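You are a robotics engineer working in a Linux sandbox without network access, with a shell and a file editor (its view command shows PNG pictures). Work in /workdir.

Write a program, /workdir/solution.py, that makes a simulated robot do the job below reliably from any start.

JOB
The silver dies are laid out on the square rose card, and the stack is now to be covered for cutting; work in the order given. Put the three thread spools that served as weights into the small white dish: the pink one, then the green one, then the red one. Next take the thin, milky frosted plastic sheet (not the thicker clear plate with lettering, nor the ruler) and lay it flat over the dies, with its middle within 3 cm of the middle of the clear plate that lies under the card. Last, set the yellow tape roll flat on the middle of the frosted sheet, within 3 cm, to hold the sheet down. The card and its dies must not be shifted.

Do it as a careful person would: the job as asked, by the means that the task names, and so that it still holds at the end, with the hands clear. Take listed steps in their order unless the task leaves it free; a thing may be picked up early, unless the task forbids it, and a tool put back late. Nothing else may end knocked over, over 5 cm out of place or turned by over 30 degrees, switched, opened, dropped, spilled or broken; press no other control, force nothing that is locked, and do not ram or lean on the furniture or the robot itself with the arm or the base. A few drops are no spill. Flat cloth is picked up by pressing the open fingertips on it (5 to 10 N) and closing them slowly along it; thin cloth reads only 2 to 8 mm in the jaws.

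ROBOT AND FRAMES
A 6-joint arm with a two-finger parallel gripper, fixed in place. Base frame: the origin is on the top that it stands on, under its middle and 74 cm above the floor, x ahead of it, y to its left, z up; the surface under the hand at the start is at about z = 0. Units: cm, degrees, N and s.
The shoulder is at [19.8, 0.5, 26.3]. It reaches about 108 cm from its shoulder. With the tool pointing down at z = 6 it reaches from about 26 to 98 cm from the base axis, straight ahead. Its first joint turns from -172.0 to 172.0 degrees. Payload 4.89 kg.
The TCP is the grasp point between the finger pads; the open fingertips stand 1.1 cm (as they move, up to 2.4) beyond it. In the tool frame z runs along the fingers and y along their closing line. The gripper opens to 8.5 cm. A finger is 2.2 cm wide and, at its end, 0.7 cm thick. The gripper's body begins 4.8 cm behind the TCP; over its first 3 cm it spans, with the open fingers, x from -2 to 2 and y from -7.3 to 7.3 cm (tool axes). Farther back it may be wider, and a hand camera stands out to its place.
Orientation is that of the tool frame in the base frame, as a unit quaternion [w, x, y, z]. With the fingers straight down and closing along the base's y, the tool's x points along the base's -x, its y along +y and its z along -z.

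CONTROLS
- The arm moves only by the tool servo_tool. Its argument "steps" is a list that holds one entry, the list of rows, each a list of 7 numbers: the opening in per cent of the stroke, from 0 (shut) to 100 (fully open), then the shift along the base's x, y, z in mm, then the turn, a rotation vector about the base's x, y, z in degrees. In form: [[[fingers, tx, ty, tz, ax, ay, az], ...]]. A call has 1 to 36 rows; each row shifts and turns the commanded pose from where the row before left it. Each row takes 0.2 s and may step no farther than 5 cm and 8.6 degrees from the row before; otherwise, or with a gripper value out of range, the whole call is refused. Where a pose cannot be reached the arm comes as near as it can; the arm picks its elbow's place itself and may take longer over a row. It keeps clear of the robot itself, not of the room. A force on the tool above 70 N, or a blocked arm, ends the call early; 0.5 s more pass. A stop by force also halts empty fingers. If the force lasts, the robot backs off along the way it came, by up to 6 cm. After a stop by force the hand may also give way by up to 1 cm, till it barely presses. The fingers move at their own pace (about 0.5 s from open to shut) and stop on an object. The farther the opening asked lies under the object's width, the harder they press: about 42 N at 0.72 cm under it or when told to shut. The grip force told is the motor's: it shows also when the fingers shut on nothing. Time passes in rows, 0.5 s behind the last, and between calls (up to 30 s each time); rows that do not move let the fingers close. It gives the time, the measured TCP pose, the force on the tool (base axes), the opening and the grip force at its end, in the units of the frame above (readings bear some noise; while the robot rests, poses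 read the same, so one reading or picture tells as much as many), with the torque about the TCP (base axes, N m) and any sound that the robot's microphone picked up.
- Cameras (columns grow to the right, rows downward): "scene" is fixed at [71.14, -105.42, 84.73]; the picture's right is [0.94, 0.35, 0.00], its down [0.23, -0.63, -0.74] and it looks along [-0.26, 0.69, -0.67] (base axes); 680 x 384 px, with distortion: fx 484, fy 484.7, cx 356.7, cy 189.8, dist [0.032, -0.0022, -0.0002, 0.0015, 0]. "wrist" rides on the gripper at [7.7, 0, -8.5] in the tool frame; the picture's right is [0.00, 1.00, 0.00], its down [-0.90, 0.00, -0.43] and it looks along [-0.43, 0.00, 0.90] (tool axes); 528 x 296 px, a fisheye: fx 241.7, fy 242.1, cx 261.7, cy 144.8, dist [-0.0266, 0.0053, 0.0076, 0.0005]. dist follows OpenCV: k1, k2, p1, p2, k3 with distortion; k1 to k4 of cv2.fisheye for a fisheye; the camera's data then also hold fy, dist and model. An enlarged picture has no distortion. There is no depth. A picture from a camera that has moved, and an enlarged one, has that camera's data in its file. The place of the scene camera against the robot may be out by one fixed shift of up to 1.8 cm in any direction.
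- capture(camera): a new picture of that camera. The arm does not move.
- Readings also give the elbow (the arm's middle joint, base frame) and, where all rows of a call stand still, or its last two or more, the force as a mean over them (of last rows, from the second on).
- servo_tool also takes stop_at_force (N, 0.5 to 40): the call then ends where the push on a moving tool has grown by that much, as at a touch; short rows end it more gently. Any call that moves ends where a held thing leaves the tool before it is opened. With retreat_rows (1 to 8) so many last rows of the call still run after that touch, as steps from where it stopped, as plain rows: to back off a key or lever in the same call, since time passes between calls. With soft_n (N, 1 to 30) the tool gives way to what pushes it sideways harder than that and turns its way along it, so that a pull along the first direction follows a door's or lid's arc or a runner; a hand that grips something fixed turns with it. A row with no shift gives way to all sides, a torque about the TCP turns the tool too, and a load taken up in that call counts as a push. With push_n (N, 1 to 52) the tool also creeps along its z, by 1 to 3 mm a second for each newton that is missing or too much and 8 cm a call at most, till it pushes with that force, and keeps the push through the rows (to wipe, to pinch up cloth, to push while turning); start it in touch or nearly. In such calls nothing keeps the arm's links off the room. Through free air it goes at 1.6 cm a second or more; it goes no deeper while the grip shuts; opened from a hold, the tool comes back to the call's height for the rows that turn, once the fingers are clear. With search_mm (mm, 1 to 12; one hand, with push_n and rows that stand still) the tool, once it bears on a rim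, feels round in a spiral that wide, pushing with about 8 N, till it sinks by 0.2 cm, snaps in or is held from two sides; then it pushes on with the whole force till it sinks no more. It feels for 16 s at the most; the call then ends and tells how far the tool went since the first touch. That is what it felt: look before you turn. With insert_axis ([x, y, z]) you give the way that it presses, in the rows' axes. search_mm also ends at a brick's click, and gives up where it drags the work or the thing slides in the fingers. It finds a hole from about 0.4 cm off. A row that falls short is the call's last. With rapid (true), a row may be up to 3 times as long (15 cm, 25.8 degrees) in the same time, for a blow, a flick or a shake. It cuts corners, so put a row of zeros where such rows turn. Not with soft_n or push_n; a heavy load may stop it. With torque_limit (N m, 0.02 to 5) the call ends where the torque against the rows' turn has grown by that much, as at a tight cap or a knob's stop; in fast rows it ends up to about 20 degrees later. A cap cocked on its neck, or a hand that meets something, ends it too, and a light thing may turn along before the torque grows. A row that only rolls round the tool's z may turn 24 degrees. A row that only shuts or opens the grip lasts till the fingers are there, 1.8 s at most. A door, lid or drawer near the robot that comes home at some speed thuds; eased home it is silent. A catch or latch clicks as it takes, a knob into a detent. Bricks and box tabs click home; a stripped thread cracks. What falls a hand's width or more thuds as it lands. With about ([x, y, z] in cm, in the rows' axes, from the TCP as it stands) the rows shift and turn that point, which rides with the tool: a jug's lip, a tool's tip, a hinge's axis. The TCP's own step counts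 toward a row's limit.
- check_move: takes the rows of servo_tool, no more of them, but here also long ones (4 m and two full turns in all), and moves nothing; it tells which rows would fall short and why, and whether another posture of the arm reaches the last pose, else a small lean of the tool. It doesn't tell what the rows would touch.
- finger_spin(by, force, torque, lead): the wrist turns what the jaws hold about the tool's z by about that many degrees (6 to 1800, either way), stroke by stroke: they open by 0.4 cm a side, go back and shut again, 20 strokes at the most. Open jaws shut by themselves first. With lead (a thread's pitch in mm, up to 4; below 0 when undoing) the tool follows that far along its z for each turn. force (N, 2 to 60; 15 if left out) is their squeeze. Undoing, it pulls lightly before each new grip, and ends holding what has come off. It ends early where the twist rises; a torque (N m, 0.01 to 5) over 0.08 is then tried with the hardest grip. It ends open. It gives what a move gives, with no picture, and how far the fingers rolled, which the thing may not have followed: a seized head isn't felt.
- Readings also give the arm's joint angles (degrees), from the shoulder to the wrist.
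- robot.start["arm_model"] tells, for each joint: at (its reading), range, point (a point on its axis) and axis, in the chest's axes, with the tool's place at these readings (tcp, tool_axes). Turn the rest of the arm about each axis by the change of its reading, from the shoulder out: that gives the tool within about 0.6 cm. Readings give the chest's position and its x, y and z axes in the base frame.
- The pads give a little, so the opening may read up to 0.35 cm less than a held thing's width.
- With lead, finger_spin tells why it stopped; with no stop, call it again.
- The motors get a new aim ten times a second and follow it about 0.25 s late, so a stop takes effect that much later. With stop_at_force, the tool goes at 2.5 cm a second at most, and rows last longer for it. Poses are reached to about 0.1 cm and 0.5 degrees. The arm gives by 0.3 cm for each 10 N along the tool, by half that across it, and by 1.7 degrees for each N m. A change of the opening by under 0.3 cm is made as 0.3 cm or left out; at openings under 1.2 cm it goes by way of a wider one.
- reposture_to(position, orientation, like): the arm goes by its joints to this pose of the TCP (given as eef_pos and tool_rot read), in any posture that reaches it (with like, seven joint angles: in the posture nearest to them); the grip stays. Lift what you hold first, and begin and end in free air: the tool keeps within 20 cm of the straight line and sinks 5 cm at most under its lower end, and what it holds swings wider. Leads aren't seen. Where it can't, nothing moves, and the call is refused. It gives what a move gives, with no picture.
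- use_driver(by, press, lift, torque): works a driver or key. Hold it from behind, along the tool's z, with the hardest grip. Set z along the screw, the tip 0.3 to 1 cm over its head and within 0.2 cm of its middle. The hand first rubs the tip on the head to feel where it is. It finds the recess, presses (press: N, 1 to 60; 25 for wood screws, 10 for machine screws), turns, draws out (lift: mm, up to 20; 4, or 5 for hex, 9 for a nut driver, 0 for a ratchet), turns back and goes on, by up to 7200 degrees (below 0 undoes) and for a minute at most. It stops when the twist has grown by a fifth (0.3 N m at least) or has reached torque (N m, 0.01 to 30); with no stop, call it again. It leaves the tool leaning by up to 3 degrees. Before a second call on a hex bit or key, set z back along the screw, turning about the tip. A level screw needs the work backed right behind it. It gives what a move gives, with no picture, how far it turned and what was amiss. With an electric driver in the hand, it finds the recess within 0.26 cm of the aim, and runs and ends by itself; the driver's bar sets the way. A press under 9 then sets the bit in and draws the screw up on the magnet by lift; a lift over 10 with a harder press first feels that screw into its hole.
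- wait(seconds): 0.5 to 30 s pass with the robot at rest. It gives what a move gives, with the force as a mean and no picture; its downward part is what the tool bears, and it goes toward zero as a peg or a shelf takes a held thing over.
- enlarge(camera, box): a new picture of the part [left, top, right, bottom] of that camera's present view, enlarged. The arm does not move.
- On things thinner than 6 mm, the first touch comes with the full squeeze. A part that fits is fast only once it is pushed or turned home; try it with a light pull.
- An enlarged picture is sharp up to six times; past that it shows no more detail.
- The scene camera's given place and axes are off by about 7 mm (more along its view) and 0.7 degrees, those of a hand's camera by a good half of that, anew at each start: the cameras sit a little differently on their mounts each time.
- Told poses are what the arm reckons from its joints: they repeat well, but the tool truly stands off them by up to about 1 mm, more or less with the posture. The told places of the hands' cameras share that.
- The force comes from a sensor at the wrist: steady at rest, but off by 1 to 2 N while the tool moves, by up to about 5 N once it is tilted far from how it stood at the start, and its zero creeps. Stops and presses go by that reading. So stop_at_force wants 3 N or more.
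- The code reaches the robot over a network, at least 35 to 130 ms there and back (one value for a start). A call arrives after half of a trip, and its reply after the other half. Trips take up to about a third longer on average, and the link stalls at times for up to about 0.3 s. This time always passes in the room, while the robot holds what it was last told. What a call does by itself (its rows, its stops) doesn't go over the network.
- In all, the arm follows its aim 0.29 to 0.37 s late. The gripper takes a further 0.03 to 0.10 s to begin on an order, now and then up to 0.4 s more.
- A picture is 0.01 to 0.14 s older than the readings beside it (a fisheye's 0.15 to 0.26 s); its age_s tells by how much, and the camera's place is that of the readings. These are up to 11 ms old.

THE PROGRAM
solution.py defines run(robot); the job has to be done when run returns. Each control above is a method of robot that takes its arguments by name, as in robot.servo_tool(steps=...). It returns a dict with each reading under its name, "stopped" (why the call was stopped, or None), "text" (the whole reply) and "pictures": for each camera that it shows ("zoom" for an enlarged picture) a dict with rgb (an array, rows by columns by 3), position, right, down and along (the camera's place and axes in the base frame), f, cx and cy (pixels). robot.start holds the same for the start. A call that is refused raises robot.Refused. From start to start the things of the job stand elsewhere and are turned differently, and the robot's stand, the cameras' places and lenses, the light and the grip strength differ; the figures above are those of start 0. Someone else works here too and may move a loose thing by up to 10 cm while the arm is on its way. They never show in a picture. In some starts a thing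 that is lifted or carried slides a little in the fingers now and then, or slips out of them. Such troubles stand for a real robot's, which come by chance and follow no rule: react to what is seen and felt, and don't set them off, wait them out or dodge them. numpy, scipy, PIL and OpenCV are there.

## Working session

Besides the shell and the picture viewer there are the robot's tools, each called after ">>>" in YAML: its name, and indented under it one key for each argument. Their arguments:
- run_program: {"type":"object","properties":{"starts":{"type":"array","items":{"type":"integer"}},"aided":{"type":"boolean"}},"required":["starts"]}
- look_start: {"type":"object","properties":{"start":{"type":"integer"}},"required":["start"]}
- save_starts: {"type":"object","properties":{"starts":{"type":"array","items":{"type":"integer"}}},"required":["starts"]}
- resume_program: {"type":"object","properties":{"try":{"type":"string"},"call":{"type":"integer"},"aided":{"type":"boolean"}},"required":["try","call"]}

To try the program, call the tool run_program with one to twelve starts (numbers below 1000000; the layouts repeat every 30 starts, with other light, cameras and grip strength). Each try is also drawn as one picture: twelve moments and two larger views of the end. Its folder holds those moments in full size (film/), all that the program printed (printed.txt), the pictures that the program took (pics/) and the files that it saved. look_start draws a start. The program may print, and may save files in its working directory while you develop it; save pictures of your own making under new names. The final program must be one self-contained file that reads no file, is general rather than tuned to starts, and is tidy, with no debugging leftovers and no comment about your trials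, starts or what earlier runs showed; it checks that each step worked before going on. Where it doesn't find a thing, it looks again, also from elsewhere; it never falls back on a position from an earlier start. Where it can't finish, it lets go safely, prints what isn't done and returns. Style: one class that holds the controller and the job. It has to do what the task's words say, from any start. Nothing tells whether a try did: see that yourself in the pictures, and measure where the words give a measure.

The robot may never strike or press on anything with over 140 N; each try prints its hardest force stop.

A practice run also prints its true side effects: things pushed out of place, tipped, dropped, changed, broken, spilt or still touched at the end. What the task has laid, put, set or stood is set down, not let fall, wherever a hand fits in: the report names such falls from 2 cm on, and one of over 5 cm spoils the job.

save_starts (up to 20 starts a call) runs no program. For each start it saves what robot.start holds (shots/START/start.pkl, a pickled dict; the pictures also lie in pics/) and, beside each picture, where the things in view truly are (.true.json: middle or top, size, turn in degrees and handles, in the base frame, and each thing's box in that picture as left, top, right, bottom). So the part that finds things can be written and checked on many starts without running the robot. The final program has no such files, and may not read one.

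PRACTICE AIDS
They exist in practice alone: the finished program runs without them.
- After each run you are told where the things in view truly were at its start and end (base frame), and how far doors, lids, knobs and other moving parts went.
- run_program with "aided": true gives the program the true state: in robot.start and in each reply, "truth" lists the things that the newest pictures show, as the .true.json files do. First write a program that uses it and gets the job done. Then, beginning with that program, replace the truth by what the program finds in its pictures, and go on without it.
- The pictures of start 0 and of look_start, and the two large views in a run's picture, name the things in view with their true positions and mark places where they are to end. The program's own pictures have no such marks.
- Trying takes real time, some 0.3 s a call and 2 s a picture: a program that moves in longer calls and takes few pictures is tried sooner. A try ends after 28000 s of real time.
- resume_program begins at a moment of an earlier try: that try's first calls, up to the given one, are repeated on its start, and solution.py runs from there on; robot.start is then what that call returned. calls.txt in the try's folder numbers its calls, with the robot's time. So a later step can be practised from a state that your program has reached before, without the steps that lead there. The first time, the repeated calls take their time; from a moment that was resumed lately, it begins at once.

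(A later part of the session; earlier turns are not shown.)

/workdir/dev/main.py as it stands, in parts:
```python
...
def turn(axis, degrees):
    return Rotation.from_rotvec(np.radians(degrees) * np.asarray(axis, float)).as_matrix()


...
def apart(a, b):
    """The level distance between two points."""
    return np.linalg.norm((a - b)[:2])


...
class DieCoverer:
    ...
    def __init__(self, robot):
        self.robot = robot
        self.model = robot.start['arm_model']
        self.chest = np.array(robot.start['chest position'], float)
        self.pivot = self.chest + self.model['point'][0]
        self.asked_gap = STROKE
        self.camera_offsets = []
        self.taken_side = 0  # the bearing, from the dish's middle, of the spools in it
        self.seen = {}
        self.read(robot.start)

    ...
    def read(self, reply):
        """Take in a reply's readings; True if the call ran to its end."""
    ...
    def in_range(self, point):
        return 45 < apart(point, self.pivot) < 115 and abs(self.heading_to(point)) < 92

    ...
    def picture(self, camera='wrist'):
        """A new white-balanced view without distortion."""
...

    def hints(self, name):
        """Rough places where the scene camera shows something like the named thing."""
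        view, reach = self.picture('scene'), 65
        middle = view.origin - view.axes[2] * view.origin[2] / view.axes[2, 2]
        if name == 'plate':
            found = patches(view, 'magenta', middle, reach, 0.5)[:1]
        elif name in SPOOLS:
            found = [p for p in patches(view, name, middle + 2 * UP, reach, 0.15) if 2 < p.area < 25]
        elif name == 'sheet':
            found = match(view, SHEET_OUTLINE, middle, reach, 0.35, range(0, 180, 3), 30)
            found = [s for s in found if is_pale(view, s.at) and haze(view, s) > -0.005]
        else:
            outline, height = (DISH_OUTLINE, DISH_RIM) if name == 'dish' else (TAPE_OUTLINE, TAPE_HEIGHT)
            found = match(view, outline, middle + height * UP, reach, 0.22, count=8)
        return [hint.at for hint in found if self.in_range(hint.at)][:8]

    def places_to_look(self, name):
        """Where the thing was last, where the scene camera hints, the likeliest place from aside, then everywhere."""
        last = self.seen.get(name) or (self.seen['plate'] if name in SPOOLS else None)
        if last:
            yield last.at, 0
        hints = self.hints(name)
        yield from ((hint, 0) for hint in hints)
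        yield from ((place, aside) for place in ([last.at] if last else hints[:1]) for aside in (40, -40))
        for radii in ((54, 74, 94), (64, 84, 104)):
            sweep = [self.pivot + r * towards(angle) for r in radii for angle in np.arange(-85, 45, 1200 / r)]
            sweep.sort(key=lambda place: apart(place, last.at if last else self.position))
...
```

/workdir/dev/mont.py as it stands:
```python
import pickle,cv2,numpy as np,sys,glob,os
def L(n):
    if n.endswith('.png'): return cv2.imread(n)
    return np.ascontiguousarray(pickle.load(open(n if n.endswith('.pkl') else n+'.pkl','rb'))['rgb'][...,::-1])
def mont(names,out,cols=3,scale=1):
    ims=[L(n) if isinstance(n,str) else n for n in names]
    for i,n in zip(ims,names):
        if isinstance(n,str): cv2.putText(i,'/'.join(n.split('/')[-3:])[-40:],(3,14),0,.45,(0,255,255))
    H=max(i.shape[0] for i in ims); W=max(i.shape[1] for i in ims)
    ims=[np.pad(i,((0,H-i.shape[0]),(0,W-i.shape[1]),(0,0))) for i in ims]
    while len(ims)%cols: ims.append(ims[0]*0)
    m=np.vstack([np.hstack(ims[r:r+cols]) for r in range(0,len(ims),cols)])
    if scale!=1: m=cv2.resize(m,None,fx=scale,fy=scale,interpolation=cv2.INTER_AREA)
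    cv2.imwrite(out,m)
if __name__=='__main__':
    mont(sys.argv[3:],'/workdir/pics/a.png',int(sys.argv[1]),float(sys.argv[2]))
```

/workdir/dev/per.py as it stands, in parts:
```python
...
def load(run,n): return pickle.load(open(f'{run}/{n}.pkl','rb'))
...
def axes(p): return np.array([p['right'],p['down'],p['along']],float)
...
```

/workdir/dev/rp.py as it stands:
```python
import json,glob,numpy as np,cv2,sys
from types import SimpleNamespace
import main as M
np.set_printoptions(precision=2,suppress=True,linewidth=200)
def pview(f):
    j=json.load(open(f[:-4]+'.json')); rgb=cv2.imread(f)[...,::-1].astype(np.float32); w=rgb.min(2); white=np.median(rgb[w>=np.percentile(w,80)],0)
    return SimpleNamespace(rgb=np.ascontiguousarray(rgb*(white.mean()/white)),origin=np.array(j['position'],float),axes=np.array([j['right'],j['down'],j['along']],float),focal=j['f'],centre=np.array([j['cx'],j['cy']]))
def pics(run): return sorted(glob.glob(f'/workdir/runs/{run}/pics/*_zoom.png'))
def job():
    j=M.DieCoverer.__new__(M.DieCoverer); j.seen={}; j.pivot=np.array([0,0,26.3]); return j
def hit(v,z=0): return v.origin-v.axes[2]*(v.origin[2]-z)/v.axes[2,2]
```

>>> run_program:
  starts: [864,895,926,957,988,1019,1035,1068,2010,2041,2072,2103]
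  aided: false

```text
start 864: the program ran to its end; ended at 281 s after 155 calls; force stops 0; side effects: none; picture: runs/032_start864/film.png
truly, at the start (base frame, cm): thread spool middle [62.7, -48.3, 2.8], turned 0.0 degrees; small white dish middle [62.1, -3.8, 1.8], turned -17.0 degrees; thread spool middle [69.1, -50.7, 2.8], turned 0.0 degrees; thread spool middle [66.3, -41.0, 2.8], turned 0.0 degrees; frosted plastic shim middle [22.6, -61.0, 0.0], turned 38.0 degrees; stack of plate, topper and dies top [64.9, -48.2, 0.7], turned -1.0 degrees; washi tape roll middle [88.0, -45.3, 0.8], turned 124.0 degrees; clear grid ruler middle [27.6, -36.5, 0.1], turned 113.0 degrees; low-tack tape piece middle [59.1, -40.5, 0.6], turned 0.0 degrees; double rose die middle [60.7, -42.2, 0.6], turned -2.0 degrees; brown non-stick liner middle [61.6, -47.6, 0.0], turned 0.0 degrees; blue ball stylus middle [50.8, -20.6, 0.5], turned 3.0 degrees; rose spray die middle [62.9, -48.0, 0.6], turned -2.0 degrees; pink silicone mat middle [63.7, -44.2, 0.1], turned 0.0 degrees; pink rose topper card middle [64.9, -46.1, 0.6], turned -2.0 degrees; scored cutting plate middle [64.9, -48.2, 0.4], turned -1.0 degrees
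truly, at the end (base frame, cm): thread spool middle [60.6, -4.3, 2.9], turned 67.0 degrees; small white dish middle [62.2, -3.8, 1.8], turned -17.0 degrees; thread spool middle [62.3, -2.1, 2.9], turned 61.0 degrees; thread spool middle [63.6, -4.9, 2.9], turned -10.0 degrees; frosted plastic shim middle [64.1, -47.7, 0.7], turned 1.0 degrees; stack of plate, topper and dies top [64.9, -48.2, 0.7], turned -1.0 degrees; washi tape roll middle [64.1, -47.6, 1.5], turned 122.0 degrees; low-tack tape piece middle [59.1, -40.5, 0.6], turned 0.0 degrees; double rose die middle [60.7, -42.2, 0.6], turned -2.0 degrees; rose spray die middle [62.9, -48.0, 0.6], turned -2.0 degrees; pink silicone mat middle [63.7, -44.2, 0.1], turned 0.0 degrees; pink rose topper card middle [64.9, -46.1, 0.6], turned -2.0 degrees; single rose die middle [66.4, -41.1, 0.6], turned -2.0 degrees; brown non-stick liner middle [61.6, -47.6, 0.0], turned 0.0 degrees; scored cutting plate middle [64.9, -48.2, 0.4], turned -1.0 degrees; rosebud die middle [69.8, -45.8, 0.6], turned -2.0 degrees
Done.

start 895: the program ran to its end; ended at 201 s after 119 calls; force stops 0; side effects: none; picture: runs/032_start895/film.png
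truly, at the start (base frame, cm): thread spool middle [62.7, -48.3, 2.8], turned 0.0 degrees; small white dish middle [93.9, -8.2, 1.8], turned -77.0 degrees; thread spool middle [69.1, -50.7, 2.8], turned 0.0 degrees; thread spool middle [66.3, -41.0, 2.8], turned 0.0 degrees; frosted plastic shim middle [22.6, -61.0, 0.0], turned 38.0 degrees; stack of plate, topper and dies top [64.9, -48.2, 0.7], turned -1.0 degrees; washi tape roll middle [95.8, -47.5, 0.8], turned -90.0 degrees; clear grid ruler middle [27.6, -36.5, 0.1], turned 113.0 degrees; smooth top plate middle [-5.5, -58.5, 0.2], turned 89.0 degrees
truly, at the end (base frame, cm): thread spool middle [92.4, -8.8, 2.9], turned 65.0 degrees; small white dish middle [93.9, -8.2, 1.8], turned -77.0 degrees; thread spool middle [94.3, -6.6, 2.9], turned 64.0 degrees; thread spool middle [95.2, -9.2, 2.9], turned -7.0 degrees; frosted plastic shim middle [65.2, -48.3, 0.7], turned -1.0 degrees; stack of plate, topper and dies top [64.9, -48.2, 0.7], turned -1.0 degrees; washi tape roll middle [65.3, -48.5, 1.5], turned -90.0 degrees; double rose die middle [60.7, -42.2, 0.6], turned -2.0 degrees; low-tack tape piece middle [59.1, -40.5, 0.6], turned 0.0 degrees; rose spray die middle [62.9, -48.0, 0.6], turned -2.0 degrees; pink rose topper card middle [64.9, -46.1, 0.6], turned -2.0 degrees; pink silicone mat middle [63.7, -44.2, 0.1], turned 0.0 degrees; brown non-stick liner middle [61.6, -47.6, 0.0], turned 0.0 degrees; single rose die middle [66.4, -41.0, 0.6], turned -2.0 degrees; scored cutting plate middle [64.9, -48.2, 0.4], turned -1.0 degrees; rosebud die middle [69.8, -45.8, 0.6], turned -2.0 degrees
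Done.

start 926: the program ran to its end; ended at 199 s after 119 calls; force stops 0; side effects: none; picture: runs/032_start926/film.png
truly, at the start (base frame, cm): thread spool middle [57.7, -48.3, 2.8], turned 0.0 degrees; small white dish middle [64.6, -1.0, 1.8], turned -13.0 degrees; thread spool middle [64.1, -50.7, 2.8], turned 0.0 degrees; thread spool middle [61.3, -41.0, 2.8], turned 0.0 degrees; frosted plastic shim middle [17.6, -61.0, 0.0], turned 38.0 degrees; stack of plate, topper and dies top [59.9, -48.2, 0.7], turned -1.0 degrees; washi tape roll middle [84.9, -51.6, 0.8], turned -168.0 degrees; clear grid ruler middle [22.6, -36.5, 0.1], turned 113.0 degrees; double rose die middle [55.7, -42.2, 0.6], turned -2.0 degrees; blue ball stylus middle [45.8, -20.6, 0.5], turned 3.0 degrees; brown non-stick liner middle [56.6, -47.6, 0.0], turned 0.0 degrees; rose spray die middle [57.9, -48.0, 0.6], turned -2.0 degrees; pink silicone mat middle [58.7, -44.2, 0.1], turned 0.0 degrees; pink rose topper card middle [59.9, -46.1, 0.6], turned -2.0 degrees; scored cutting plate middle [59.9, -48.2, 0.4], turned -1.0 degrees
truly, at the end (base frame, cm): thread spool middle [63.3, -2.0, 2.9], turned 73.0 degrees; small white dish middle [64.6, -1.0, 1.8], turned -13.0 degrees; thread spool middle [64.5, 0.7, 2.9], turned 77.0 degrees; thread spool middle [66.1, -1.6, 2.9], turned 15.0 degrees; frosted plastic shim middle [61.4, -48.5, 0.7], turned -3.0 degrees; stack of plate, topper and dies top [59.9, -48.2, 0.7], turned -1.0 degrees; washi tape roll middle [61.4, -48.7, 1.5], turned -168.0 degrees; double rose die middle [55.7, -42.2, 0.6], turned -2.0 degrees; low-tack tape piece middle [54.1, -40.5, 0.6], turned 0.0 degrees; rose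 spray die middle [57.9, -48.0, 0.6], turned -2.0 degrees; pink rose topper card middle [59.9, -46.1, 0.6], turned -2.0 degrees; pink silicone mat middle [58.7, -44.2, 0.1], turned 0.0 degrees; single rose die middle [61.4, -41.1, 0.6], turned -2.0 degrees; brown non-stick liner middle [56.6, -47.6, 0.0], turned 0.0 degrees; scored cutting plate middle [59.9, -48.2, 0.4], turned -1.0 degrees; rosebud die middle [64.8, -45.8, 0.6], turned -2.0 degrees
Done.

start 957: the program ran to its end; ended at 219 s after 127 calls; force stops 0; side effects: none; picture: runs/032_start957/film.png
truly, at the start (base frame, cm): thread spool middle [62.7, -48.3, 2.8], turned 0.0 degrees; small white dish middle [76.6, 1.1, 1.8], turned -116.0 degrees; thread spool middle [69.1, -50.7, 2.8], turned 0.0 degrees; thread spool middle [66.3, -41.0, 2.8], turned 0.0 degrees; frosted plastic shim middle [22.6, -61.0, 0.0], turned 38.0 degrees; stack of plate, topper and dies top [64.9, -48.2, 0.7], turned -1.0 degrees; washi tape roll middle [96.2, -54.2, 0.8], turned 62.0 degrees; blue ball stylus middle [50.8, -20.6, 0.5], turned 3.0 degrees
truly, at the end (base frame, cm): thread spool middle [75.1, 0.3, 2.9], turned 71.0 degrees; small white dish middle [76.6, 1.2, 1.8], turned -115.0 degrees; thread spool middle [76.5, 2.9, 2.9], turned 71.0 degrees; thread spool middle [78.2, 0.7, 2.9], turned 6.0 degrees; frosted plastic shim middle [64.8, -48.0, 0.7], turned -1.0 degrees; stack of plate, topper and dies top [64.9, -48.2, 0.7], turned -1.0 degrees; washi tape roll middle [65.0, -48.0, 1.5], turned 53.0 degrees; double rose die middle [60.7, -42.2, 0.6], turned -2.0 degrees; low-tack tape piece middle [59.1, -40.5, 0.6], turned 0.0 degrees; rose spray die middle [62.9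, -48.0, 0.6], turned -2.0 degrees; pink rose topper card middle [64.9, -46.1, 0.6], turned -2.0 degrees; pink silicone mat middle [63.7, -44.2, 0.1], turned 0.0 degrees; brown non-stick liner middle [61.6, -47.6, 0.0], turned 0.0 degrees; single rose die middle [66.5, -40.9, 0.6], turned -2.0 degrees; scored cutting plate middle [64.9, -48.2, 0.4], turned -1.0 degrees; rosebud die middle [69.8, -45.8, 0.6], turned -2.0 degrees
truly, parts that move: cutter power button slides from 0 (shut) to 2 (open) mm: -0 at the start, -0 to -0 on the way, -0 at the end
Done.

start 988: the program ran to its end; ended at 205 s after 119 calls; force stops 0; side effects: none; picture: runs/032_start988/film.png
truly, at the start (base frame, cm): thread spool middle [67.7, -48.3, 2.8], turned 0.0 degrees; small white dish middle [94.2, -3.8, 1.8], turned -70.0 degrees; thread spool middle [74.1, -50.7, 2.8], turned 0.0 degrees; thread spool middle [71.3, -41.0, 2.8], turned 0.0 degrees; frosted plastic shim middle [27.6, -61.0, 0.0], turned 38.0 degrees; stack of plate, topper and dies top [69.9, -48.2, 0.7], turned -1.0 degrees; washi tape roll middle [96.0, -44.2, 0.8], turned 60.0 degrees; blue ball stylus middle [55.8, -20.6, 0.5], turned 3.0 degrees
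truly, at the end (base frame, cm): thread spool middle [92.6, -4.4, 2.9], turned 67.0 degrees; small white dish middle [94.2, -3.8, 1.8], turned -70.0 degrees; thread spool middle [94.5, -2.1, 2.9], turned 59.0 degrees; thread spool middle [95.6, -4.8, 3.1], turned -4.0 degrees; frosted plastic shim middle [70.6, -48.7, 0.7], turned -6.0 degrees; stack of plate, topper and dies top [69.9, -48.2, 0.7], turned -1.0 degrees; washi tape roll middle [70.6, -48.7, 1.5], turned 59.0 degrees; double rose die middle [65.7, -42.2, 0.6], turned -2.0 degrees; low-tack tape piece middle [64.1, -40.5, 0.6], turned 0.0 degrees; rose spray die middle [67.9, -48.0, 0.6], turned -2.0 degrees; pink rose topper card middle [69.9, -46.1, 0.6], turned -2.0 degrees; pink silicone mat middle [68.7, -44.2, 0.1], turned 0.0 degrees; brown non-stick liner middle [66.6, -47.6, 0.0], turned 0.0 degrees; single rose die middle [71.5, -40.9, 0.6], turned -2.0 degrees; scored cutting plate middle [69.9, -48.2, 0.4], turned -1.0 degrees; rosebud die middle [74.8, -45.8, 0.6], turned -2.0 degrees
Done.

start 1019: the program ran to its end; ended at 384 s after 191 calls; force stops 0; side effects: none; picture: runs/032_start1019/film.png
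truly, at the start (base frame, cm): thread spool middle [57.7, -48.3, 2.8], turned 0.0 degrees; small white dish middle [71.1, 3.9, 1.8], turned -130.0 degrees; thread spool middle [64.1, -50.7, 2.8], turned 0.0 degrees; thread spool middle [61.3, -41.0, 2.8], turned 0.0 degrees; frosted plastic shim middle [17.6, -61.0, 0.0], turned 38.0 degrees; stack of plate, topper and dies top [59.9, -48.2, 0.7], turned -1.0 degrees; washi tape roll middle [85.8, -35.4, 0.8], turned 55.0 degrees; double rose die middle [55.7, -42.2, 0.6], turned -2.0 degrees; clear grid ruler middle [22.6, -36.5, 0.1], turned 113.0 degrees; blue ball stylus middle [45.8, -20.6, 0.5], turned 3.0 degrees; brown non-stick liner middle [56.6, -47.6, 0.0], turned 0.0 degrees; pink silicone mat middle [58.7, -44.2, 0.1], turned 0.0 degrees; rose spray die middle [57.9, -48.0, 0.6], turned -2.0 degrees; pink rose topper card middle [59.9, -46.1, 0.6], turned -2.0 degrees; single rose die middle [61.4, -41.0, 0.6], turned -2.0 degrees; scored cutting plate middle [59.9, -48.2, 0.4], turned -1.0 degrees
truly, at the end (base frame, cm): thread spool middle [69.6, 3.1, 2.9], turned 77.0 degrees; small white dish middle [71.1, 3.9, 1.8], turned -130.0 degrees; thread spool middle [71.2, 5.6, 2.9], turned 75.0 degrees; thread spool middle [72.5, 2.9, 2.9], turned 6.0 degrees; frosted plastic shim middle [60.7, -48.8, 0.7], turned -5.0 degrees; stack of plate, topper and dies top [59.9, -48.2, 0.7], turned -1.0 degrees; washi tape roll middle [60.8, -49.1, 1.5], turned 56.0 degrees; double rose die middle [55.7, -42.2, 0.6], turned -2.0 degrees; low-tack tape piece middle [54.1, -40.5, 0.6], turned 0.0 degrees; rose spray die middle [57.9, -48.0, 0.6], turned -2.0 degrees; pink rose topper card middle [59.9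, -46.1, 0.6], turned -2.0 degrees; pink silicone mat middle [58.7, -44.2, 0.1], turned 0.0 degrees; brown non-stick liner middle [56.6, -47.6, 0.0], turned 0.0 degrees; single rose die middle [61.5, -40.9, 0.6], turned -2.0 degrees; scored cutting plate middle [59.9, -48.2, 0.4], turned -1.0 degrees; rosebud die middle [64.8, -45.8, 0.6], turned -2.0 degrees
Done.

start 1035: the program ran to its end; ended at 190 s after 118 calls; force stops 0; side effects: none; picture: runs/032_start1035/film.png
truly, at the start (base frame, cm): thread spool middle [67.7, -48.3, 2.8], turned 0.0 degrees; small white dish middle [92.6, -20.5, 1.8], turned 99.0 degrees; thread spool middle [74.1, -50.7, 2.8], turned 0.0 degrees; thread spool middle [71.3, -41.0, 2.8], turned 0.0 degrees; frosted plastic shim middle [27.6, -61.0, 0.0], turned 38.0 degrees; stack of plate, topper and dies top [69.9, -48.2, 0.7], turned -1.0 degrees; washi tape roll middle [93.3, -41.6, 0.8], turned 156.0 degrees; clear grid ruler middle [32.6, -36.5, 0.1], turned 113.0 degrees; smooth top plate middle [-0.5, -58.5, 0.2], turned 89.0 degrees
truly, at the end (base frame, cm): thread spool middle [90.9, -20.9, 2.9], turned 54.0 degrees; small white dish middle [92.6, -20.5, 1.8], turned 99.0 degrees; thread spool middle [93.4, -19.0, 2.9], turned 49.0 degrees; thread spool middle [93.7, -21.7, 2.9], turned -20.0 degrees; frosted plastic shim middle [70.0, -48.0, 0.7], turned -2.0 degrees; stack of plate, topper and dies top [69.9, -48.2, 0.7], turned -1.0 degrees; washi tape roll middle [70.0, -48.0, 1.5], turned 156.0 degrees; double rose die middle [65.7, -42.2, 0.6], turned -2.0 degrees; low-tack tape piece middle [64.1, -40.5, 0.6], turned 0.0 degrees; rose spray die middle [67.9, -48.0, 0.6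], turned -2.0 degrees; pink rose topper card middle [69.9, -46.1, 0.6], turned -2.0 degrees; pink silicone mat middle [68.7, -44.2, 0.1], turned 0.0 degrees; brown non-stick liner middle [66.6, -47.6, 0.0], turned 0.0 degrees; single rose die middle [71.4, -41.0, 0.6], turned -2.0 degrees; scored cutting plate middle [69.9, -48.2, 0.4], turned -1.0 degrees; rosebud die middle [74.8, -45.8, 0.6], turned -2.0 degrees
Done.

start 1068: the program ran to its end; ended at 196 s after 118 calls; force stops 0; side effects: none; picture: runs/032_start1068/film.png
truly, at the start (base frame, cm): thread spool middle [62.7, -48.3, 2.8], turned 0.0 degrees; small white dish middle [70.8, -2.1, 1.8], turned -63.0 degrees; thread spool middle [69.1, -50.7, 2.8], turned 0.0 degrees; thread spool middle [66.3, -41.0, 2.8], turned 0.0 degrees; frosted plastic shim middle [22.6, -61.0, 0.0], turned 38.0 degrees; stack of plate, topper and dies top [64.9, -48.2, 0.7], turned -1.0 degrees; washi tape roll middle [93.1, -39.0, 0.8], turned 136.0 degrees; blue ball stylus middle [50.8, -20.6, 0.5], turned 3.0 degrees
truly, at the end (base frame, cm): thread spool middle [69.4, -2.9, 2.9], turned 72.0 degrees; small white dish middle [70.8, -2.1, 1.8], turned -63.0 degrees; thread spool middle [70.9, -0.5, 2.9], turned 69.0 degrees; thread spool middle [72.2, -3.0, 2.9], turned 2.0 degrees; frosted plastic shim middle [66.0, -48.8, 0.7], turned -6.0 degrees; stack of plate, topper and dies top [64.9, -48.2, 0.7], turned -1.0 degrees; washi tape roll middle [66.1, -49.0, 1.5], turned 135.0 degrees; double rose die middle [60.7, -42.2, 0.6], turned -2.0 degrees; low-tack tape piece middle [59.1, -40.5, 0.6], turned 0.0 degrees; rose spray die middle [62.9, -48.0, 0.6], turned -2.0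 degrees; pink rose topper card middle [64.9, -46.1, 0.6], turned -2.0 degrees; pink silicone mat middle [63.7, -44.2, 0.1], turned 0.0 degrees; brown non-stick liner middle [61.6, -47.6, 0.0], turned 0.0 degrees; single rose die middle [66.4, -41.0, 0.6], turned -2.0 degrees; scored cutting plate middle [64.9, -48.2, 0.4], turned -1.0 degrees; rosebud die middle [69.8, -45.8, 0.6], turned -2.0 degrees
Done.

start 2010: the program ran to its end; ended at 201 s after 117 calls; force stops 0; side effects: none; picture: runs/032_start2010/film.png
truly, at the start (base frame, cm): thread spool middle [62.7, -48.3, 2.8], turned 0.0 degrees; small white dish middle [66.6, -3.5, 1.8], turned -75.0 degrees; thread spool middle [69.1, -50.7, 2.8], turned 0.0 degrees; thread spool middle [66.3, -41.0, 2.8], turned 0.0 degrees; frosted plastic shim middle [22.6, -61.0, 0.0], turned 38.0 degrees; stack of plate, topper and dies top [64.9, -48.2, 0.7], turned -1.0 degrees; washi tape roll middle [88.3, -35.8, 0.8], turned 122.0 degrees; blue ball stylus middle [50.8, -20.6, 0.5], turned 3.0 degrees
truly, at the end (base frame, cm): thread spool middle [65.1, -4.2, 2.9], turned 69.0 degrees; small white dish middle [66.6, -3.5, 1.8], turned -75.0 degrees; thread spool middle [66.9, -1.8, 2.9], turned 63.0 degrees; thread spool middle [67.9, -4.5, 2.9], turned -9.0 degrees; frosted plastic shim middle [65.7, -48.0, 0.7], turned -2.0 degrees; stack of plate, topper and dies top [64.9, -48.2, 0.7], turned -1.0 degrees; washi tape roll middle [66.0, -48.3, 1.5], turned 122.0 degrees; double rose die middle [60.7, -42.2, 0.6], turned -2.0 degrees; low-tack tape piece middle [59.1, -40.5, 0.6], turned 0.0 degrees; rose spray die middle [62.9, -48.0, 0.6], turned -2.0 degrees; pink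 rose topper card middle [64.9, -46.1, 0.6], turned -2.0 degrees; pink silicone mat middle [63.7, -44.2, 0.1], turned 0.0 degrees; single rose die middle [66.4, -41.0, 0.6], turned -2.0 degrees; brown non-stick liner middle [61.6, -47.6, 0.0], turned 0.0 degrees; scored cutting plate middle [64.9, -48.2, 0.4], turned -1.0 degrees; rosebud die middle [69.8, -45.8, 0.6], turned -2.0 degrees
Done.

start 2041: the program ran to its end; ended at 194 s after 120 calls; force stops 0; side effects: none; picture: runs/032_start2041/film.png
truly, at the start (base frame, cm): thread spool middle [67.7, -48.3, 2.8], turned 0.0 degrees; small white dish middle [86.0, -21.0, 1.8], turned 7.0 degrees; thread spool middle [74.1, -50.7, 2.8], turned 0.0 degrees; thread spool middle [71.3, -41.0, 2.8], turned 0.0 degrees; frosted plastic shim middle [27.6, -61.0, 0.0], turned 38.0 degrees; stack of plate, topper and dies top [69.9, -48.2, 0.7], turned -1.0 degrees; washi tape roll middle [93.5, -35.9, 0.8], turned 18.0 degrees; clear grid ruler middle [32.6, -36.5, 0.1], turned 113.0 degrees; low-tack tape piece middle [64.1, -40.5, 0.6], turned 0.0 degrees; blue ball stylus middle [55.8, -20.6, 0.5], turned 3.0 degrees; double rose die middle [65.7, -42.2, 0.6], turned -2.0 degrees; brown non-stick liner middle [66.6, -47.6, 0.0], turned 0.0 degrees; rose spray die middle [67.9, -48.0, 0.6], turned -2.0 degrees; pink silicone mat middle [68.7, -44.2, 0.1], turned 0.0 degrees; pink rose topper card middle [69.9, -46.1, 0.6], turned -2.0 degrees; single rose die middle [71.4, -41.0, 0.6], turned -2.0 degrees
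truly, at the end (base frame, cm): thread spool middle [84.3, -21.3, 2.9], turned 53.0 degrees; small white dish middle [86.0, -21.0, 1.8], turned 7.0 degrees; thread spool middle [86.7, -19.4, 2.9], turned 47.0 degrees; thread spool middle [87.0, -22.3, 2.9], turned -21.0 degrees; frosted plastic shim middle [70.3, -48.3, 0.7], turned -1.0 degrees; stack of plate, topper and dies top [69.9, -48.2, 0.7], turned -1.0 degrees; washi tape roll middle [70.3, -48.3, 1.5], turned 22.0 degrees; double rose die middle [65.7, -42.2, 0.6], turned -2.0 degrees; low-tack tape piece middle [64.1, -40.5, 0.6], turned 0.0 degrees; rose spray die middle [67.9, -48.1, 0.6], turned -2.0 degrees; pink rose topper card middle [69.9, -46.1, 0.6], turned -2.0 degrees; pink silicone mat middle [68.7, -44.2, 0.1], turned 0.0 degrees; brown non-stick liner middle [66.6, -47.6, 0.0], turned 0.0 degrees; single rose die middle [71.4, -41.0, 0.6], turned -2.0 degrees; scored cutting plate middle [69.9, -48.2, 0.4], turned -1.0 degrees; rosebud die middle [74.8, -45.8, 0.6], turned -2.0 degrees
Done.

start 2072: the program ran to its end; ended at 207 s after 118 calls; force stops 0; side effects: none; picture: runs/032_start2072/film.png
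truly, at the start (base frame, cm): thread spool middle [62.7, -48.3, 2.8], turned 0.0 degrees; small white dish middle [83.2, -10.5, 1.8], turned -50.0 degrees; thread spool middle [69.1, -50.7, 2.8], turned 0.0 degrees; thread spool middle [66.3, -41.0, 2.8], turned 0.0 degrees; frosted plastic shim middle [22.6, -61.0, 0.0], turned 38.0 degrees; stack of plate, topper and dies top [64.9, -48.2, 0.7], turned -1.0 degrees; washi tape roll middle [91.7, -42.4, 0.8], turned 105.0 degrees; clear grid ruler middle [27.6, -36.5, 0.1], turned 113.0 degrees; brown non-stick liner middle [61.6, -47.6, 0.0], turned 0.0 degrees; double rose die middle [60.7, -42.2, 0.6], turned -2.0 degrees; rose spray die middle [62.9, -48.0, 0.6], turned -2.0 degrees; pink silicone mat middle [63.7, -44.2, 0.1], turned 0.0 degrees; scored cutting plate middle [64.9, -48.2, 0.4], turned -1.0 degrees; pink rose topper card middle [64.9, -46.1, 0.6], turned -2.0 degrees; single rose die middle [66.4, -41.0, 0.6], turned -2.0 degrees
truly, at the end (base frame, cm): thread spool middle [81.6, -11.1, 2.9], turned 61.0 degrees; small white dish middle [83.2, -10.5, 1.8], turned -50.0 degrees; thread spool middle [83.5, -8.8, 2.9], turned 62.0 degrees; thread spool middle [84.5, -11.5, 2.9], turned -4.0 degrees; frosted plastic shim middle [65.1, -48.4, 0.7], turned -3.0 degrees; stack of plate, topper and dies top [64.9, -48.2, 0.7], turned -1.0 degrees; washi tape roll middle [65.1, -48.3, 1.5], turned 105.0 degrees; double rose die middle [60.7, -42.2, 0.6], turned -2.0 degrees; low-tack tape piece middle [59.1, -40.5, 0.6], turned 0.0 degrees; rose spray die middle [62.9, -48.0, 0.6], turned -2.0 degrees; pink rose topper card middle [64.9, -46.1, 0.6], turned -2.0 degrees; pink silicone mat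 middle [63.7, -44.2, 0.1], turned 0.0 degrees; brown non-stick liner middle [61.6, -47.6, 0.0], turned 0.0 degrees; single rose die middle [66.4, -41.1, 0.6], turned -2.0 degrees; scored cutting plate middle [64.9, -48.2, 0.4], turned -1.0 degrees; rosebud die middle [69.8, -45.8, 0.6], turned -2.0 degrees
Done.

start 2103: the program ran to its end; ended at 193 s after 118 calls; force stops 0; side effects: none; picture: runs/032_start2103/film.png
truly, at the start (base frame, cm): thread spool middle [57.7, -48.3, 2.8], turned 0.0 degrees; small white dish middle [60.5, -4.6, 1.8], turned 157.0 degrees; thread spool middle [64.1, -50.7, 2.8], turned 0.0 degrees; thread spool middle [61.3, -41.0, 2.8], turned 0.0 degrees; frosted plastic shim middle [17.6, -61.0, 0.0], turned 38.0 degrees; stack of plate, topper and dies top [59.9, -48.2, 0.7], turned -1.0 degrees; washi tape roll middle [90.6, -46.5, 0.8], turned -21.0 degrees; blue ball stylus middle [45.8, -20.6, 0.5], turned 3.0 degrees; low-tack tape piece middle [54.1, -40.5, 0.6], turned 0.0 degrees; double rose die middle [55.7, -42.2, 0.6], turned -2.0 degrees; single rose die middle [61.4, -41.0, 0.6], turned -2.0 degrees; pink silicone mat middle [58.7, -44.2, 0.1], turned 0.0 degrees; leaf trio die middle [65.7, -42.4, 0.6], turned 0.0 degrees; pink rose topper card middle [59.9, -46.1, 0.6], turned -2.0 degrees; brown non-stick liner middle [56.6, -47.6, 0.0], turned 0.0 degrees; rosebud die middle [64.8, -45.8, 0.6], turned -2.0 degrees
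truly, at the end (base frame, cm): thread spool middle [58.9, -5.3, 2.9], turned 67.0 degrees; small white dish middle [60.5, -4.6, 1.8], turned 157.0 degrees; thread spool middle [60.9, -3.0, 2.9], turned 58.0 degrees; thread spool middle [61.9, -5.6, 2.9], turned -3.0 degrees; frosted plastic shim middle [60.1, -47.7, 0.7], turned -4.0 degrees; stack of plate, topper and dies top [59.9, -48.2, 0.7], turned -1.0 degrees; washi tape roll middle [60.4, -47.8, 1.5], turned -20.0 degrees; double rose die middle [55.7, -42.2, 0.6], turned -2.0 degrees; low-tack tape piece middle [54.1, -40.5, 0.6], turned 0.0 degrees; rose spray die middle [57.9, -48.0, 0.6], turned -2.0 degrees; pink rose topper card middle [59.9, -46.1, 0.6], turned -2.0 degrees; pink silicone mat middle [58.7, -44.2, 0.1], turned 0.0 degrees; single rose die middle [61.4, -41.1, 0.6], turned -2.0 degrees; brown non-stick liner middle [56.6, -47.6, 0.0], turned 0.0 degrees; scored cutting plate middle [59.9, -48.2, 0.4], turned -1.0 degrees; rosebud die middle [64.8, -45.8, 0.6], turned -2.0 degrees
Done.
```

```bash
cd /workdir/runs && for s in 864 957 1019 2041 895 926 988; do echo "== $s"; awk '{c=substr($4,1,1); if($4=="enlarge")c="["$1"]"; printf "%s",c}END{print ""}' 032_start$s/calls.txt; done
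cd /workdir/dev && python3 - <<'EOF'
from rp import *
for s in (864,957,1019):
    n=[l.split()[0] for l in open(f'/workdir/runs/032_start{s}/calls.txt') if 'enlarge' in l]
    print(s,' '.join(f"{k}:{f[-12:-9]}({hit(pview(f))[0]:.0f},{hit(pview(f))[1]:.0f})" for k,f in zip(n,pics(f'032_start{s}')) if int(k)>68))
EOF
```

```text
== 864
[1]r[3][4]r[6]r[8]s[10]ss[13]ssss[18]ss[21]sssssr[28]r[30]s[32]ss[35]ssss[40]ss[43]sssssr[50]r[52]s[54]ss[57]ssss[62]ss[65]sssssr[72][73]r[75]r[77]r[79]r[81]r[83]r[85]r[87]r[89]r[91]r[93]r[95]r[97]r[99]r[101]r[103]r[105]srsssssrssssssssr[123][124]r[126]r[128]s[130]ssr[134]r[136]s[138]s[140]sss[144]sssssr[151]r[153]r[155]
== 957
[1]r[3][4]r[6]r[8]s[10]ss[13]ssss[18]ss[21]sssssr[28]r[30]s[32]ss[35]ssss[40]ss[43]sssssr[50]r[52]s[54]ss[57]ssss[62]ss[65]ssssssr[73][74]rr[77]srsssssrssssssssr[95][96]r[98]r[100]s[102]ssr[106]r[108]s[110]s[112]sss[116]sssssr[123]r[125]r[127]
== 1019
[1]r[3][4]r[6]r[8]s[10]ss[13]ssss[18]ss[21]sssssr[28]r[30]s[32]ss[35]ssss[40]ss[43]sssssr[50]r[52]s[54]ss[57]ssss[62]ss[65]sssssr[72][73]r[75]r[77]r[79]r[81]r[83]r[85]r[87]r[89]r[91]r[93]r[95]r[97]r[99]r[101]r[103]r[105]r[107]r[109]r[111]rr[114]rr[117]r[119]rr[122]r[124]rr[127]rr[130]rr[133]rr[136]rr[139]r[141]r[143]r[145]r[147]r[149]srsssssrssssssssr[167][168]r[170]r[172]s[174]s[176]sss[180]sssssr[187]r[189]r[191]
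== 2041
[1]r[3]r[5][6]r[8]r[10]s[12]ss[15]ssss[20]ss[23]sssssr[30]r[32]s[34]ss[37]ssss[42]ss[45]sssssr[52]r[54]s[56]ss[59]ssss[64]ss[67]sssssr[74][75]rr[78]srsssssrssssssssr[96][97]r[99]r[101]s[103]s[105]sss[109]sssssr[116]r[118]r[120]
== 895
[1]r[3][4]r[6]r[8]s[10]ss[13]ssss[18]ss[21]sssssr[28]r[30]s[32]ss[35]ssss[40]ss[43]sssssr[50]r[52]s[54]ss[57]ssss[62]ss[65]ssssssr[73][74]rr[77]srsssssrssssssssr[95][96]r[98]r[100]s[102]s[104]sss[108]sssssr[115]r[117]r[119]
== 926
[1]r[3][4]r[6]r[8]s[10]ss[13]ssss[18]ss[21]sssssr[28]r[30]s[32]ss[35]ssss[40]ss[43]ssssssr[51]r[53]s[55]ss[58]ssss[63]ss[66]sssssr[73][74]rr[77]srsssssrssssssssr[95][96]r[98]r[100]s[102]s[104]sss[108]sssssr[115]r[117]r[119]
== 988
[1]r[3]r[5][6]r[8]r[10]s[12]ss[15]sss[19]ss[22]sssssr[29]r[31]s[33]ss[36]ssss[41]ss[44]sssssr[51]r[53]s[55]ss[58]ssss[63]ss[66]sssssr[73][74]rr[77]srsssssrssssssssr[95][96]r[98]r[100]s[102]s[104]sss[108]sssssr[115]r[117]r[119]
864 72:088(63,-4) 73:089(52,-40) 75:092(64,-72) 77:094(116,-16) 79:097(99,-66) 81:099(68,-53) 83:102(116,-41) 85:104(63,-62) 87:107(47,-114) 89:109(86,-91) 91:112(67,-68) 93:114(59,-74) 95:117(55,-65) 97:119(76,-74) 99:122(58,-88) 101:124(71,-48) 103:126(35,-76) 105:129(24,-68) 123:151(70,-53) 124:152(52,-40) 126:155(90,-49) 128:157(86,-44) 130:159(90,-46) 134:164(89,-46) 136:166(90,-52) 138:168(92,-54) 140:170(93,-54) 144:175(66,-49) 151:183(65,-48) 153:185(70,-52) 155:187(65,-48)
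957 73:089(78,1) 74:090(45,-28) 77:094(22,-67) 95:117(71,-52) 96:118(45,-28) 98:121(96,-54) 100:123(100,-55) 102:126(100,-56) 106:130(97,-55) 108:133(94,-62) 110:135(94,-62) 112:137(94,-62) 116:142(68,-50) 123:150(66,-49) 125:152(70,-52) 127:154(66,-49)
1019 72:088(72,4) 73:089(49,-31) 75:092(113,-13) 77:094(67,-63) 79:097(114,-31) 81:099(93,2) 83:102(59,-20) 85:104(94,-62) 87:107(67,-54) 89:109(86,-88) 91:112(113,-7) 93:114(111,-19) 95:117(107,-15) 97:119(107,8) 99:121(87,-6) 101:124(85,17) 103:126(101,-37) 105:128(82,-28) 107:131(103,30) 109:133(67,4) 111:135(64,-19) 114:139(77,39) 117:142(90,-57) 119:145(71,-48) 122:148(61,27) 124:151(94,51) 127:154(52,-40) 130:158(64,57) 133:161(76,-74) 136:165(81,69) 139:168(55,-65) 141:171(34,-55) 143:173(58,-88) 145:175(35,-76) 147:178(11,-61) 149:180(19,-68) 167:201(65,-53) 168:202(49,-31) 170:204(87,-37) 172:206(83,-35) 174:208(87,-36) 176:210(89,-36) 180:215(63,-50) 187:222(62,-50) 189:224(66,-54) 191:227(62,-50)
```

```bash
cd /workdir/dev && python3 - <<'EOF'
from rp import *
from mont import mont
R='/workdir/runs/'
items=[('032_start864/pics/089',22.6),('032_start1019/pics/089',17.6)]
P=pics('030_start678'); items.append((P[[l.split()[0] for l in open(R+'030_start678/calls.txt') if 'enlarge' in l].index('74')][len(R):-9],22.6))
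ims=[]
for n,x in items:
    f=R+n+'_zoom.png'; v=pview(f); im=cv2.imread(f)
    S=np.array([x,-61,0.]); pts=S+(M.SHEET_OUTLINE*[1,1,0])@M.turn(M.UP,38).T
    l=(pts-v.origin)@v.axes.T; px=v.focal*l[:,:2]/l[:,2:]+v.centre
    for p in px[::25]: cv2.circle(im,(int(p[0]),int(p[1])),1,(0,0,255),-1)
    ims.append(im); print(n,im.shape,M.apart(hit(v),S))
for n in ('032_start864/pics/157','032_start864/pics/159','032_start864/pics/166','032_start957/pics/123','032_start957/pics/126','032_start957/pics/133'):
    ims.append(cv2.resize(cv2.imread(R+n+'_zoom.png'),(384,384)))
mont(ims,'/workdir/pics/a.png',3,0.75)
EOF
```

```text
032_start864/pics/089 (385, 680, 3) 35.976362959221824
032_start1019/pics/089 (385, 680, 3) 43.29951002426052
030_start678/pics/090 (385, 680, 3) 38.49383091965052
```

View /workdir/pics/a.png

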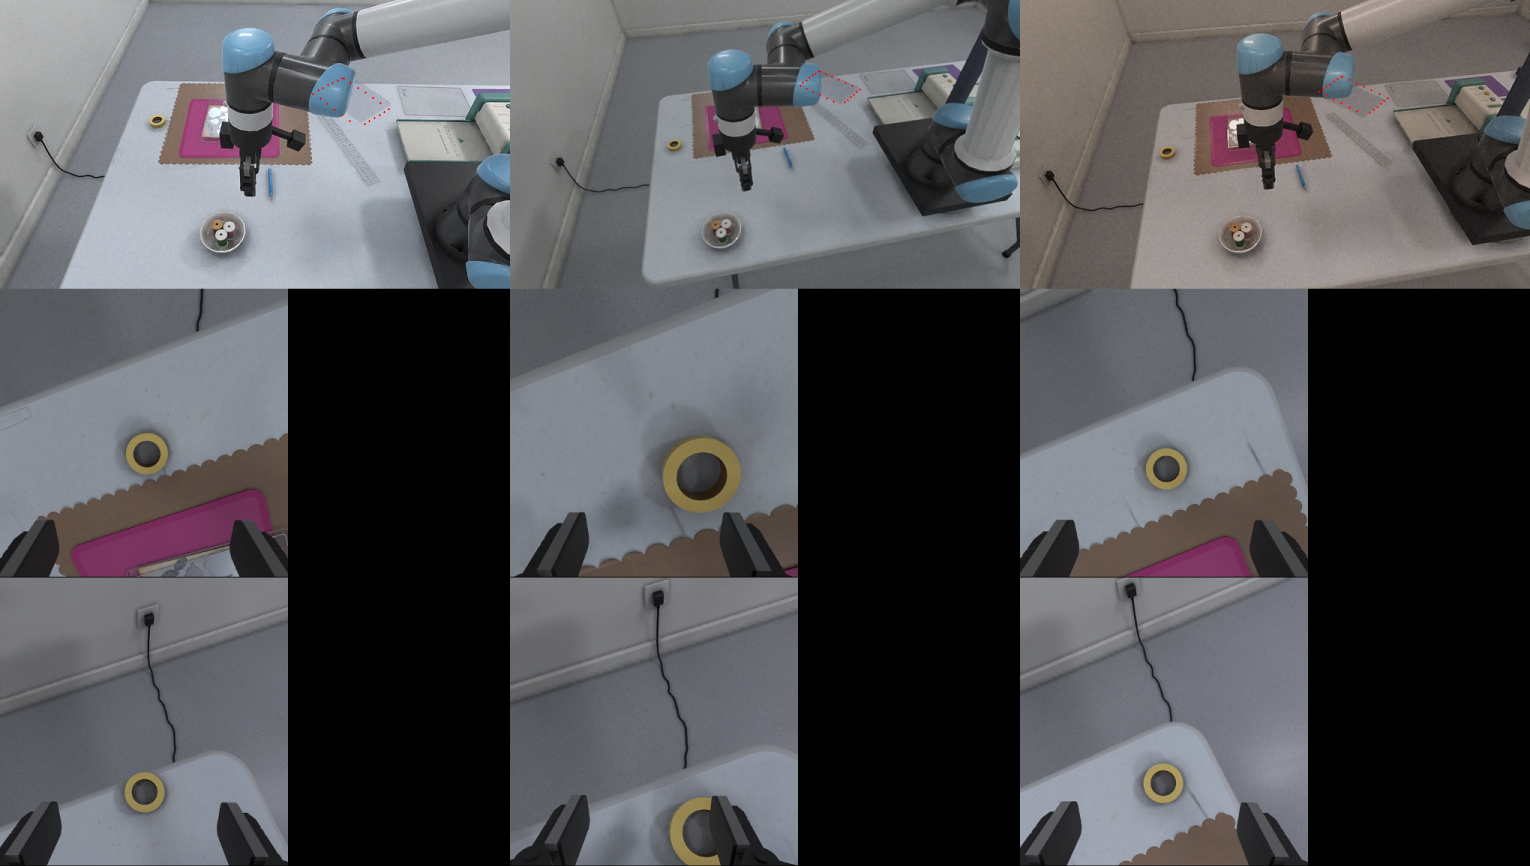

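```bash
cd /workdir/dev && cp main.py main_v4.py && cat > edit5.py <<'EOF'
s = open('main.py').read()
def rep(a, b):
    global s
    assert s.count(a) == 1, (s.count(a), a)
    s = s.replace(a, b)
rep('''    def hints(self, name):
        """Rough places where the scene camera shows something like the named thing."""
        view, reach = self.picture('scene'), 65
        middle = view.origin - view.axes[2] * view.origin[2] / view.axes[2, 2]
''', '''    def likenesses(self, name, view):
        """Rough places where a view of the whole scene shows something like the named thing, best first."""
        middle, reach = view.origin - view.axes[2] * view.origin[2] / view.axes[2, 2], 65
''')
rep('''        return [hint.at for hint in found if self.in_range(hint.at)][:8]
''', '''        return [hint.at for hint in found if self.in_range(hint.at)]

    def hints(self, name):
        """The best likenesses in a new view of the scene and in the first, in which the arm hid other things."""
        self.overviews = self.overviews[:1] + [self.picture('scene')]
        ranked = [pair for view in reversed(self.overviews) for pair in enumerate(self.likenesses(name, view))]
        hints = []
        for _, place in sorted(ranked, key=lambda pair: pair[0]):
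            if all(apart(place, hint) > 4 for hint in hints):
                hints.append(place)
        return hints[:12]
''')
rep('''        self.camera_offsets = []
''', '''        self.camera_offsets = []
        self.overviews = []
''')
open('main.py', 'w').write(s)
EOF
python3 edit5.py && awk 'length>120{print NR": "length": "$0}' main.py
cat > hn.py <<'EOF'
from rp import *
import re
from multiprocessing import Pool
def one(d):
    P=pics(d); sc=[f for f in P if cv2.imread(f).shape[1]>600]
    if len(sc)!=4: return d,'n scene',len(sc)
    s=int(d.split('start')[1]); t=[t for t in json.load(open(f'/workdir/shots/{s%30}/pics/000_scene.true.json')) if 'stack' in t.get('name','')] if False else None
    V=[pview(f) for f in sc]; j=job(); j.overviews=[V[0]]; j.picture=lambda c:V[2]
    mat=j.likenesses('plate',V[0])[0]; x=min((17.6,22.6,27.6),key=lambda x:abs(x+41.1-mat[0])); S=np.array([x,-61,0])
    rank=lambda L:next((i for i,p in enumerate(L) if M.apart(p,S)<12),None)
    return d,rank(j.likenesses('sheet',V[2])[:8]),rank(j.hints('sheet'))
D=[d.split('/')[-1] for r in('029','030','032') for d in sorted(glob.glob(f'/workdir/runs/{r}_start*'))]
with Pool(2) as P: R=P.map(one,D)
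print('old',[r[1] for r in R]); print('new',[r[2] for r in R])
EOF
time python3 hn.py
```

```text
old [0, 0, 2, 4, 0, 0, 0, 0, 0, 0, 4, 4, None, 0, 5, 1, 1, 0, None, 0, 0, 0, 0, 1, None, 0, 0, 0, 0, 0, 0, None, 0, 0, 0, 0]
new [0, 0, 1, 1, 0, 0, 0, 0, 0, 0, 2, 1, 1, 0, 3, 1, 1, 0, 2, 0, 0, 0, 0, 1, 5, 0, 0, 0, 0, 0, 0, 1, 0, 0, 0, 0]
real	2m7.582s
user	3m48.742s
sys	0m5.991s
```

```bash
cd /workdir/dev && cp main.py ../solution.py && sed -n 470,530p ../solution.py
```

```text
        """Whether the hand's camera, from close by, sees an outline where it was."""
        found = find(self.picture(), outline, place, 1, 0.12)
        return any(hit.score > score and apart(hit.at, place) < 0.7 for hit in found)

    def likenesses(self, name, view):
        """Rough places where a view of the whole scene shows something like the named thing, best first."""
        middle, reach = view.origin - view.axes[2] * view.origin[2] / view.axes[2, 2], 65
        if name == 'plate':
            found = patches(view, 'magenta', middle, reach, 0.5)[:1]
        elif name in SPOOLS:
            found = [p for p in patches(view, name, middle + 2 * UP, reach, 0.15) if 2 < p.area < 25]
        elif name == 'sheet':
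            found = match(view, SHEET_OUTLINE, middle, reach, 0.35, range(0, 180, 3), 30)
            found = [s for s in found if is_pale(view, s.at) and haze(view, s) > -0.005]
        else:
            outline, height = (DISH_OUTLINE, DISH_RIM) if name == 'dish' else (TAPE_OUTLINE, TAPE_HEIGHT)
            found = match(view, outline, middle + height * UP, reach, 0.22, count=8)
        return [hint.at for hint in found if self.in_range(hint.at)]

    def hints(self, name):
        """The best likenesses in a new view of the scene and in the first, in which the arm hid other things."""
        self.overviews = self.overviews[:1] + [self.picture('scene')]
        ranked = [pair for view in reversed(self.overviews) for pair in enumerate(self.likenesses(name, view))]
        hints = []
        for _, place in sorted(ranked, key=lambda pair: pair[0]):
            if all(apart(place, hint) > 4 for hint in hints):
                hints.append(place)
        return hints[:12]

    def places_to_look(self, name):
        """Where the thing was last, where the scene camera hints, the likeliest place from aside, then everywhere."""
        last = self.seen.get(name) or (self.seen['plate'] if name in SPOOLS else None)
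        if last:
            yield last.at, 0
        hints = self.hints(name)
        yield from ((hint, 0) for hint in hints)
        yield from ((place, aside) for place in ([last.at] if last else hints[:1]) for aside in (40, -40))
        for radii in ((54, 74, 94), (64, 84, 104)):
            sweep = [self.pivot + r * towards(angle) for r in radii for angle in np.arange(-85, 45, 1200 / r)]
            sweep.sort(key=lambda place: apart(place, last.at if last else self.position))
            yield from ((place, 0) for place in sweep)

    def locate(self, name):
        """Search until the thing is seen near the middle of a view."""
        ahead = 2 if name in ('plate', 'sheet') else 8
        for place, aside in self.places_to_look(name):
            if not self.in_range(place):
                continue
            view = self.look(place, ahead, aside)
            if not self.camera_offsets:  # an unmeasured camera misjudges sizes
                continue
            found = self.spot(name, place, 16, view)
            if found and apart(found.at, place) > 8:
                view = self.look(found.at, ahead)
                found = self.spot(name, found.at, 4, view)
            if found:
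                found.view = view
                return found
        raise RuntimeError(f'the {name}{" spool" * (name in SPOOLS)} is not to be found')

    # ---------------------------------------------------------------- the spools
```

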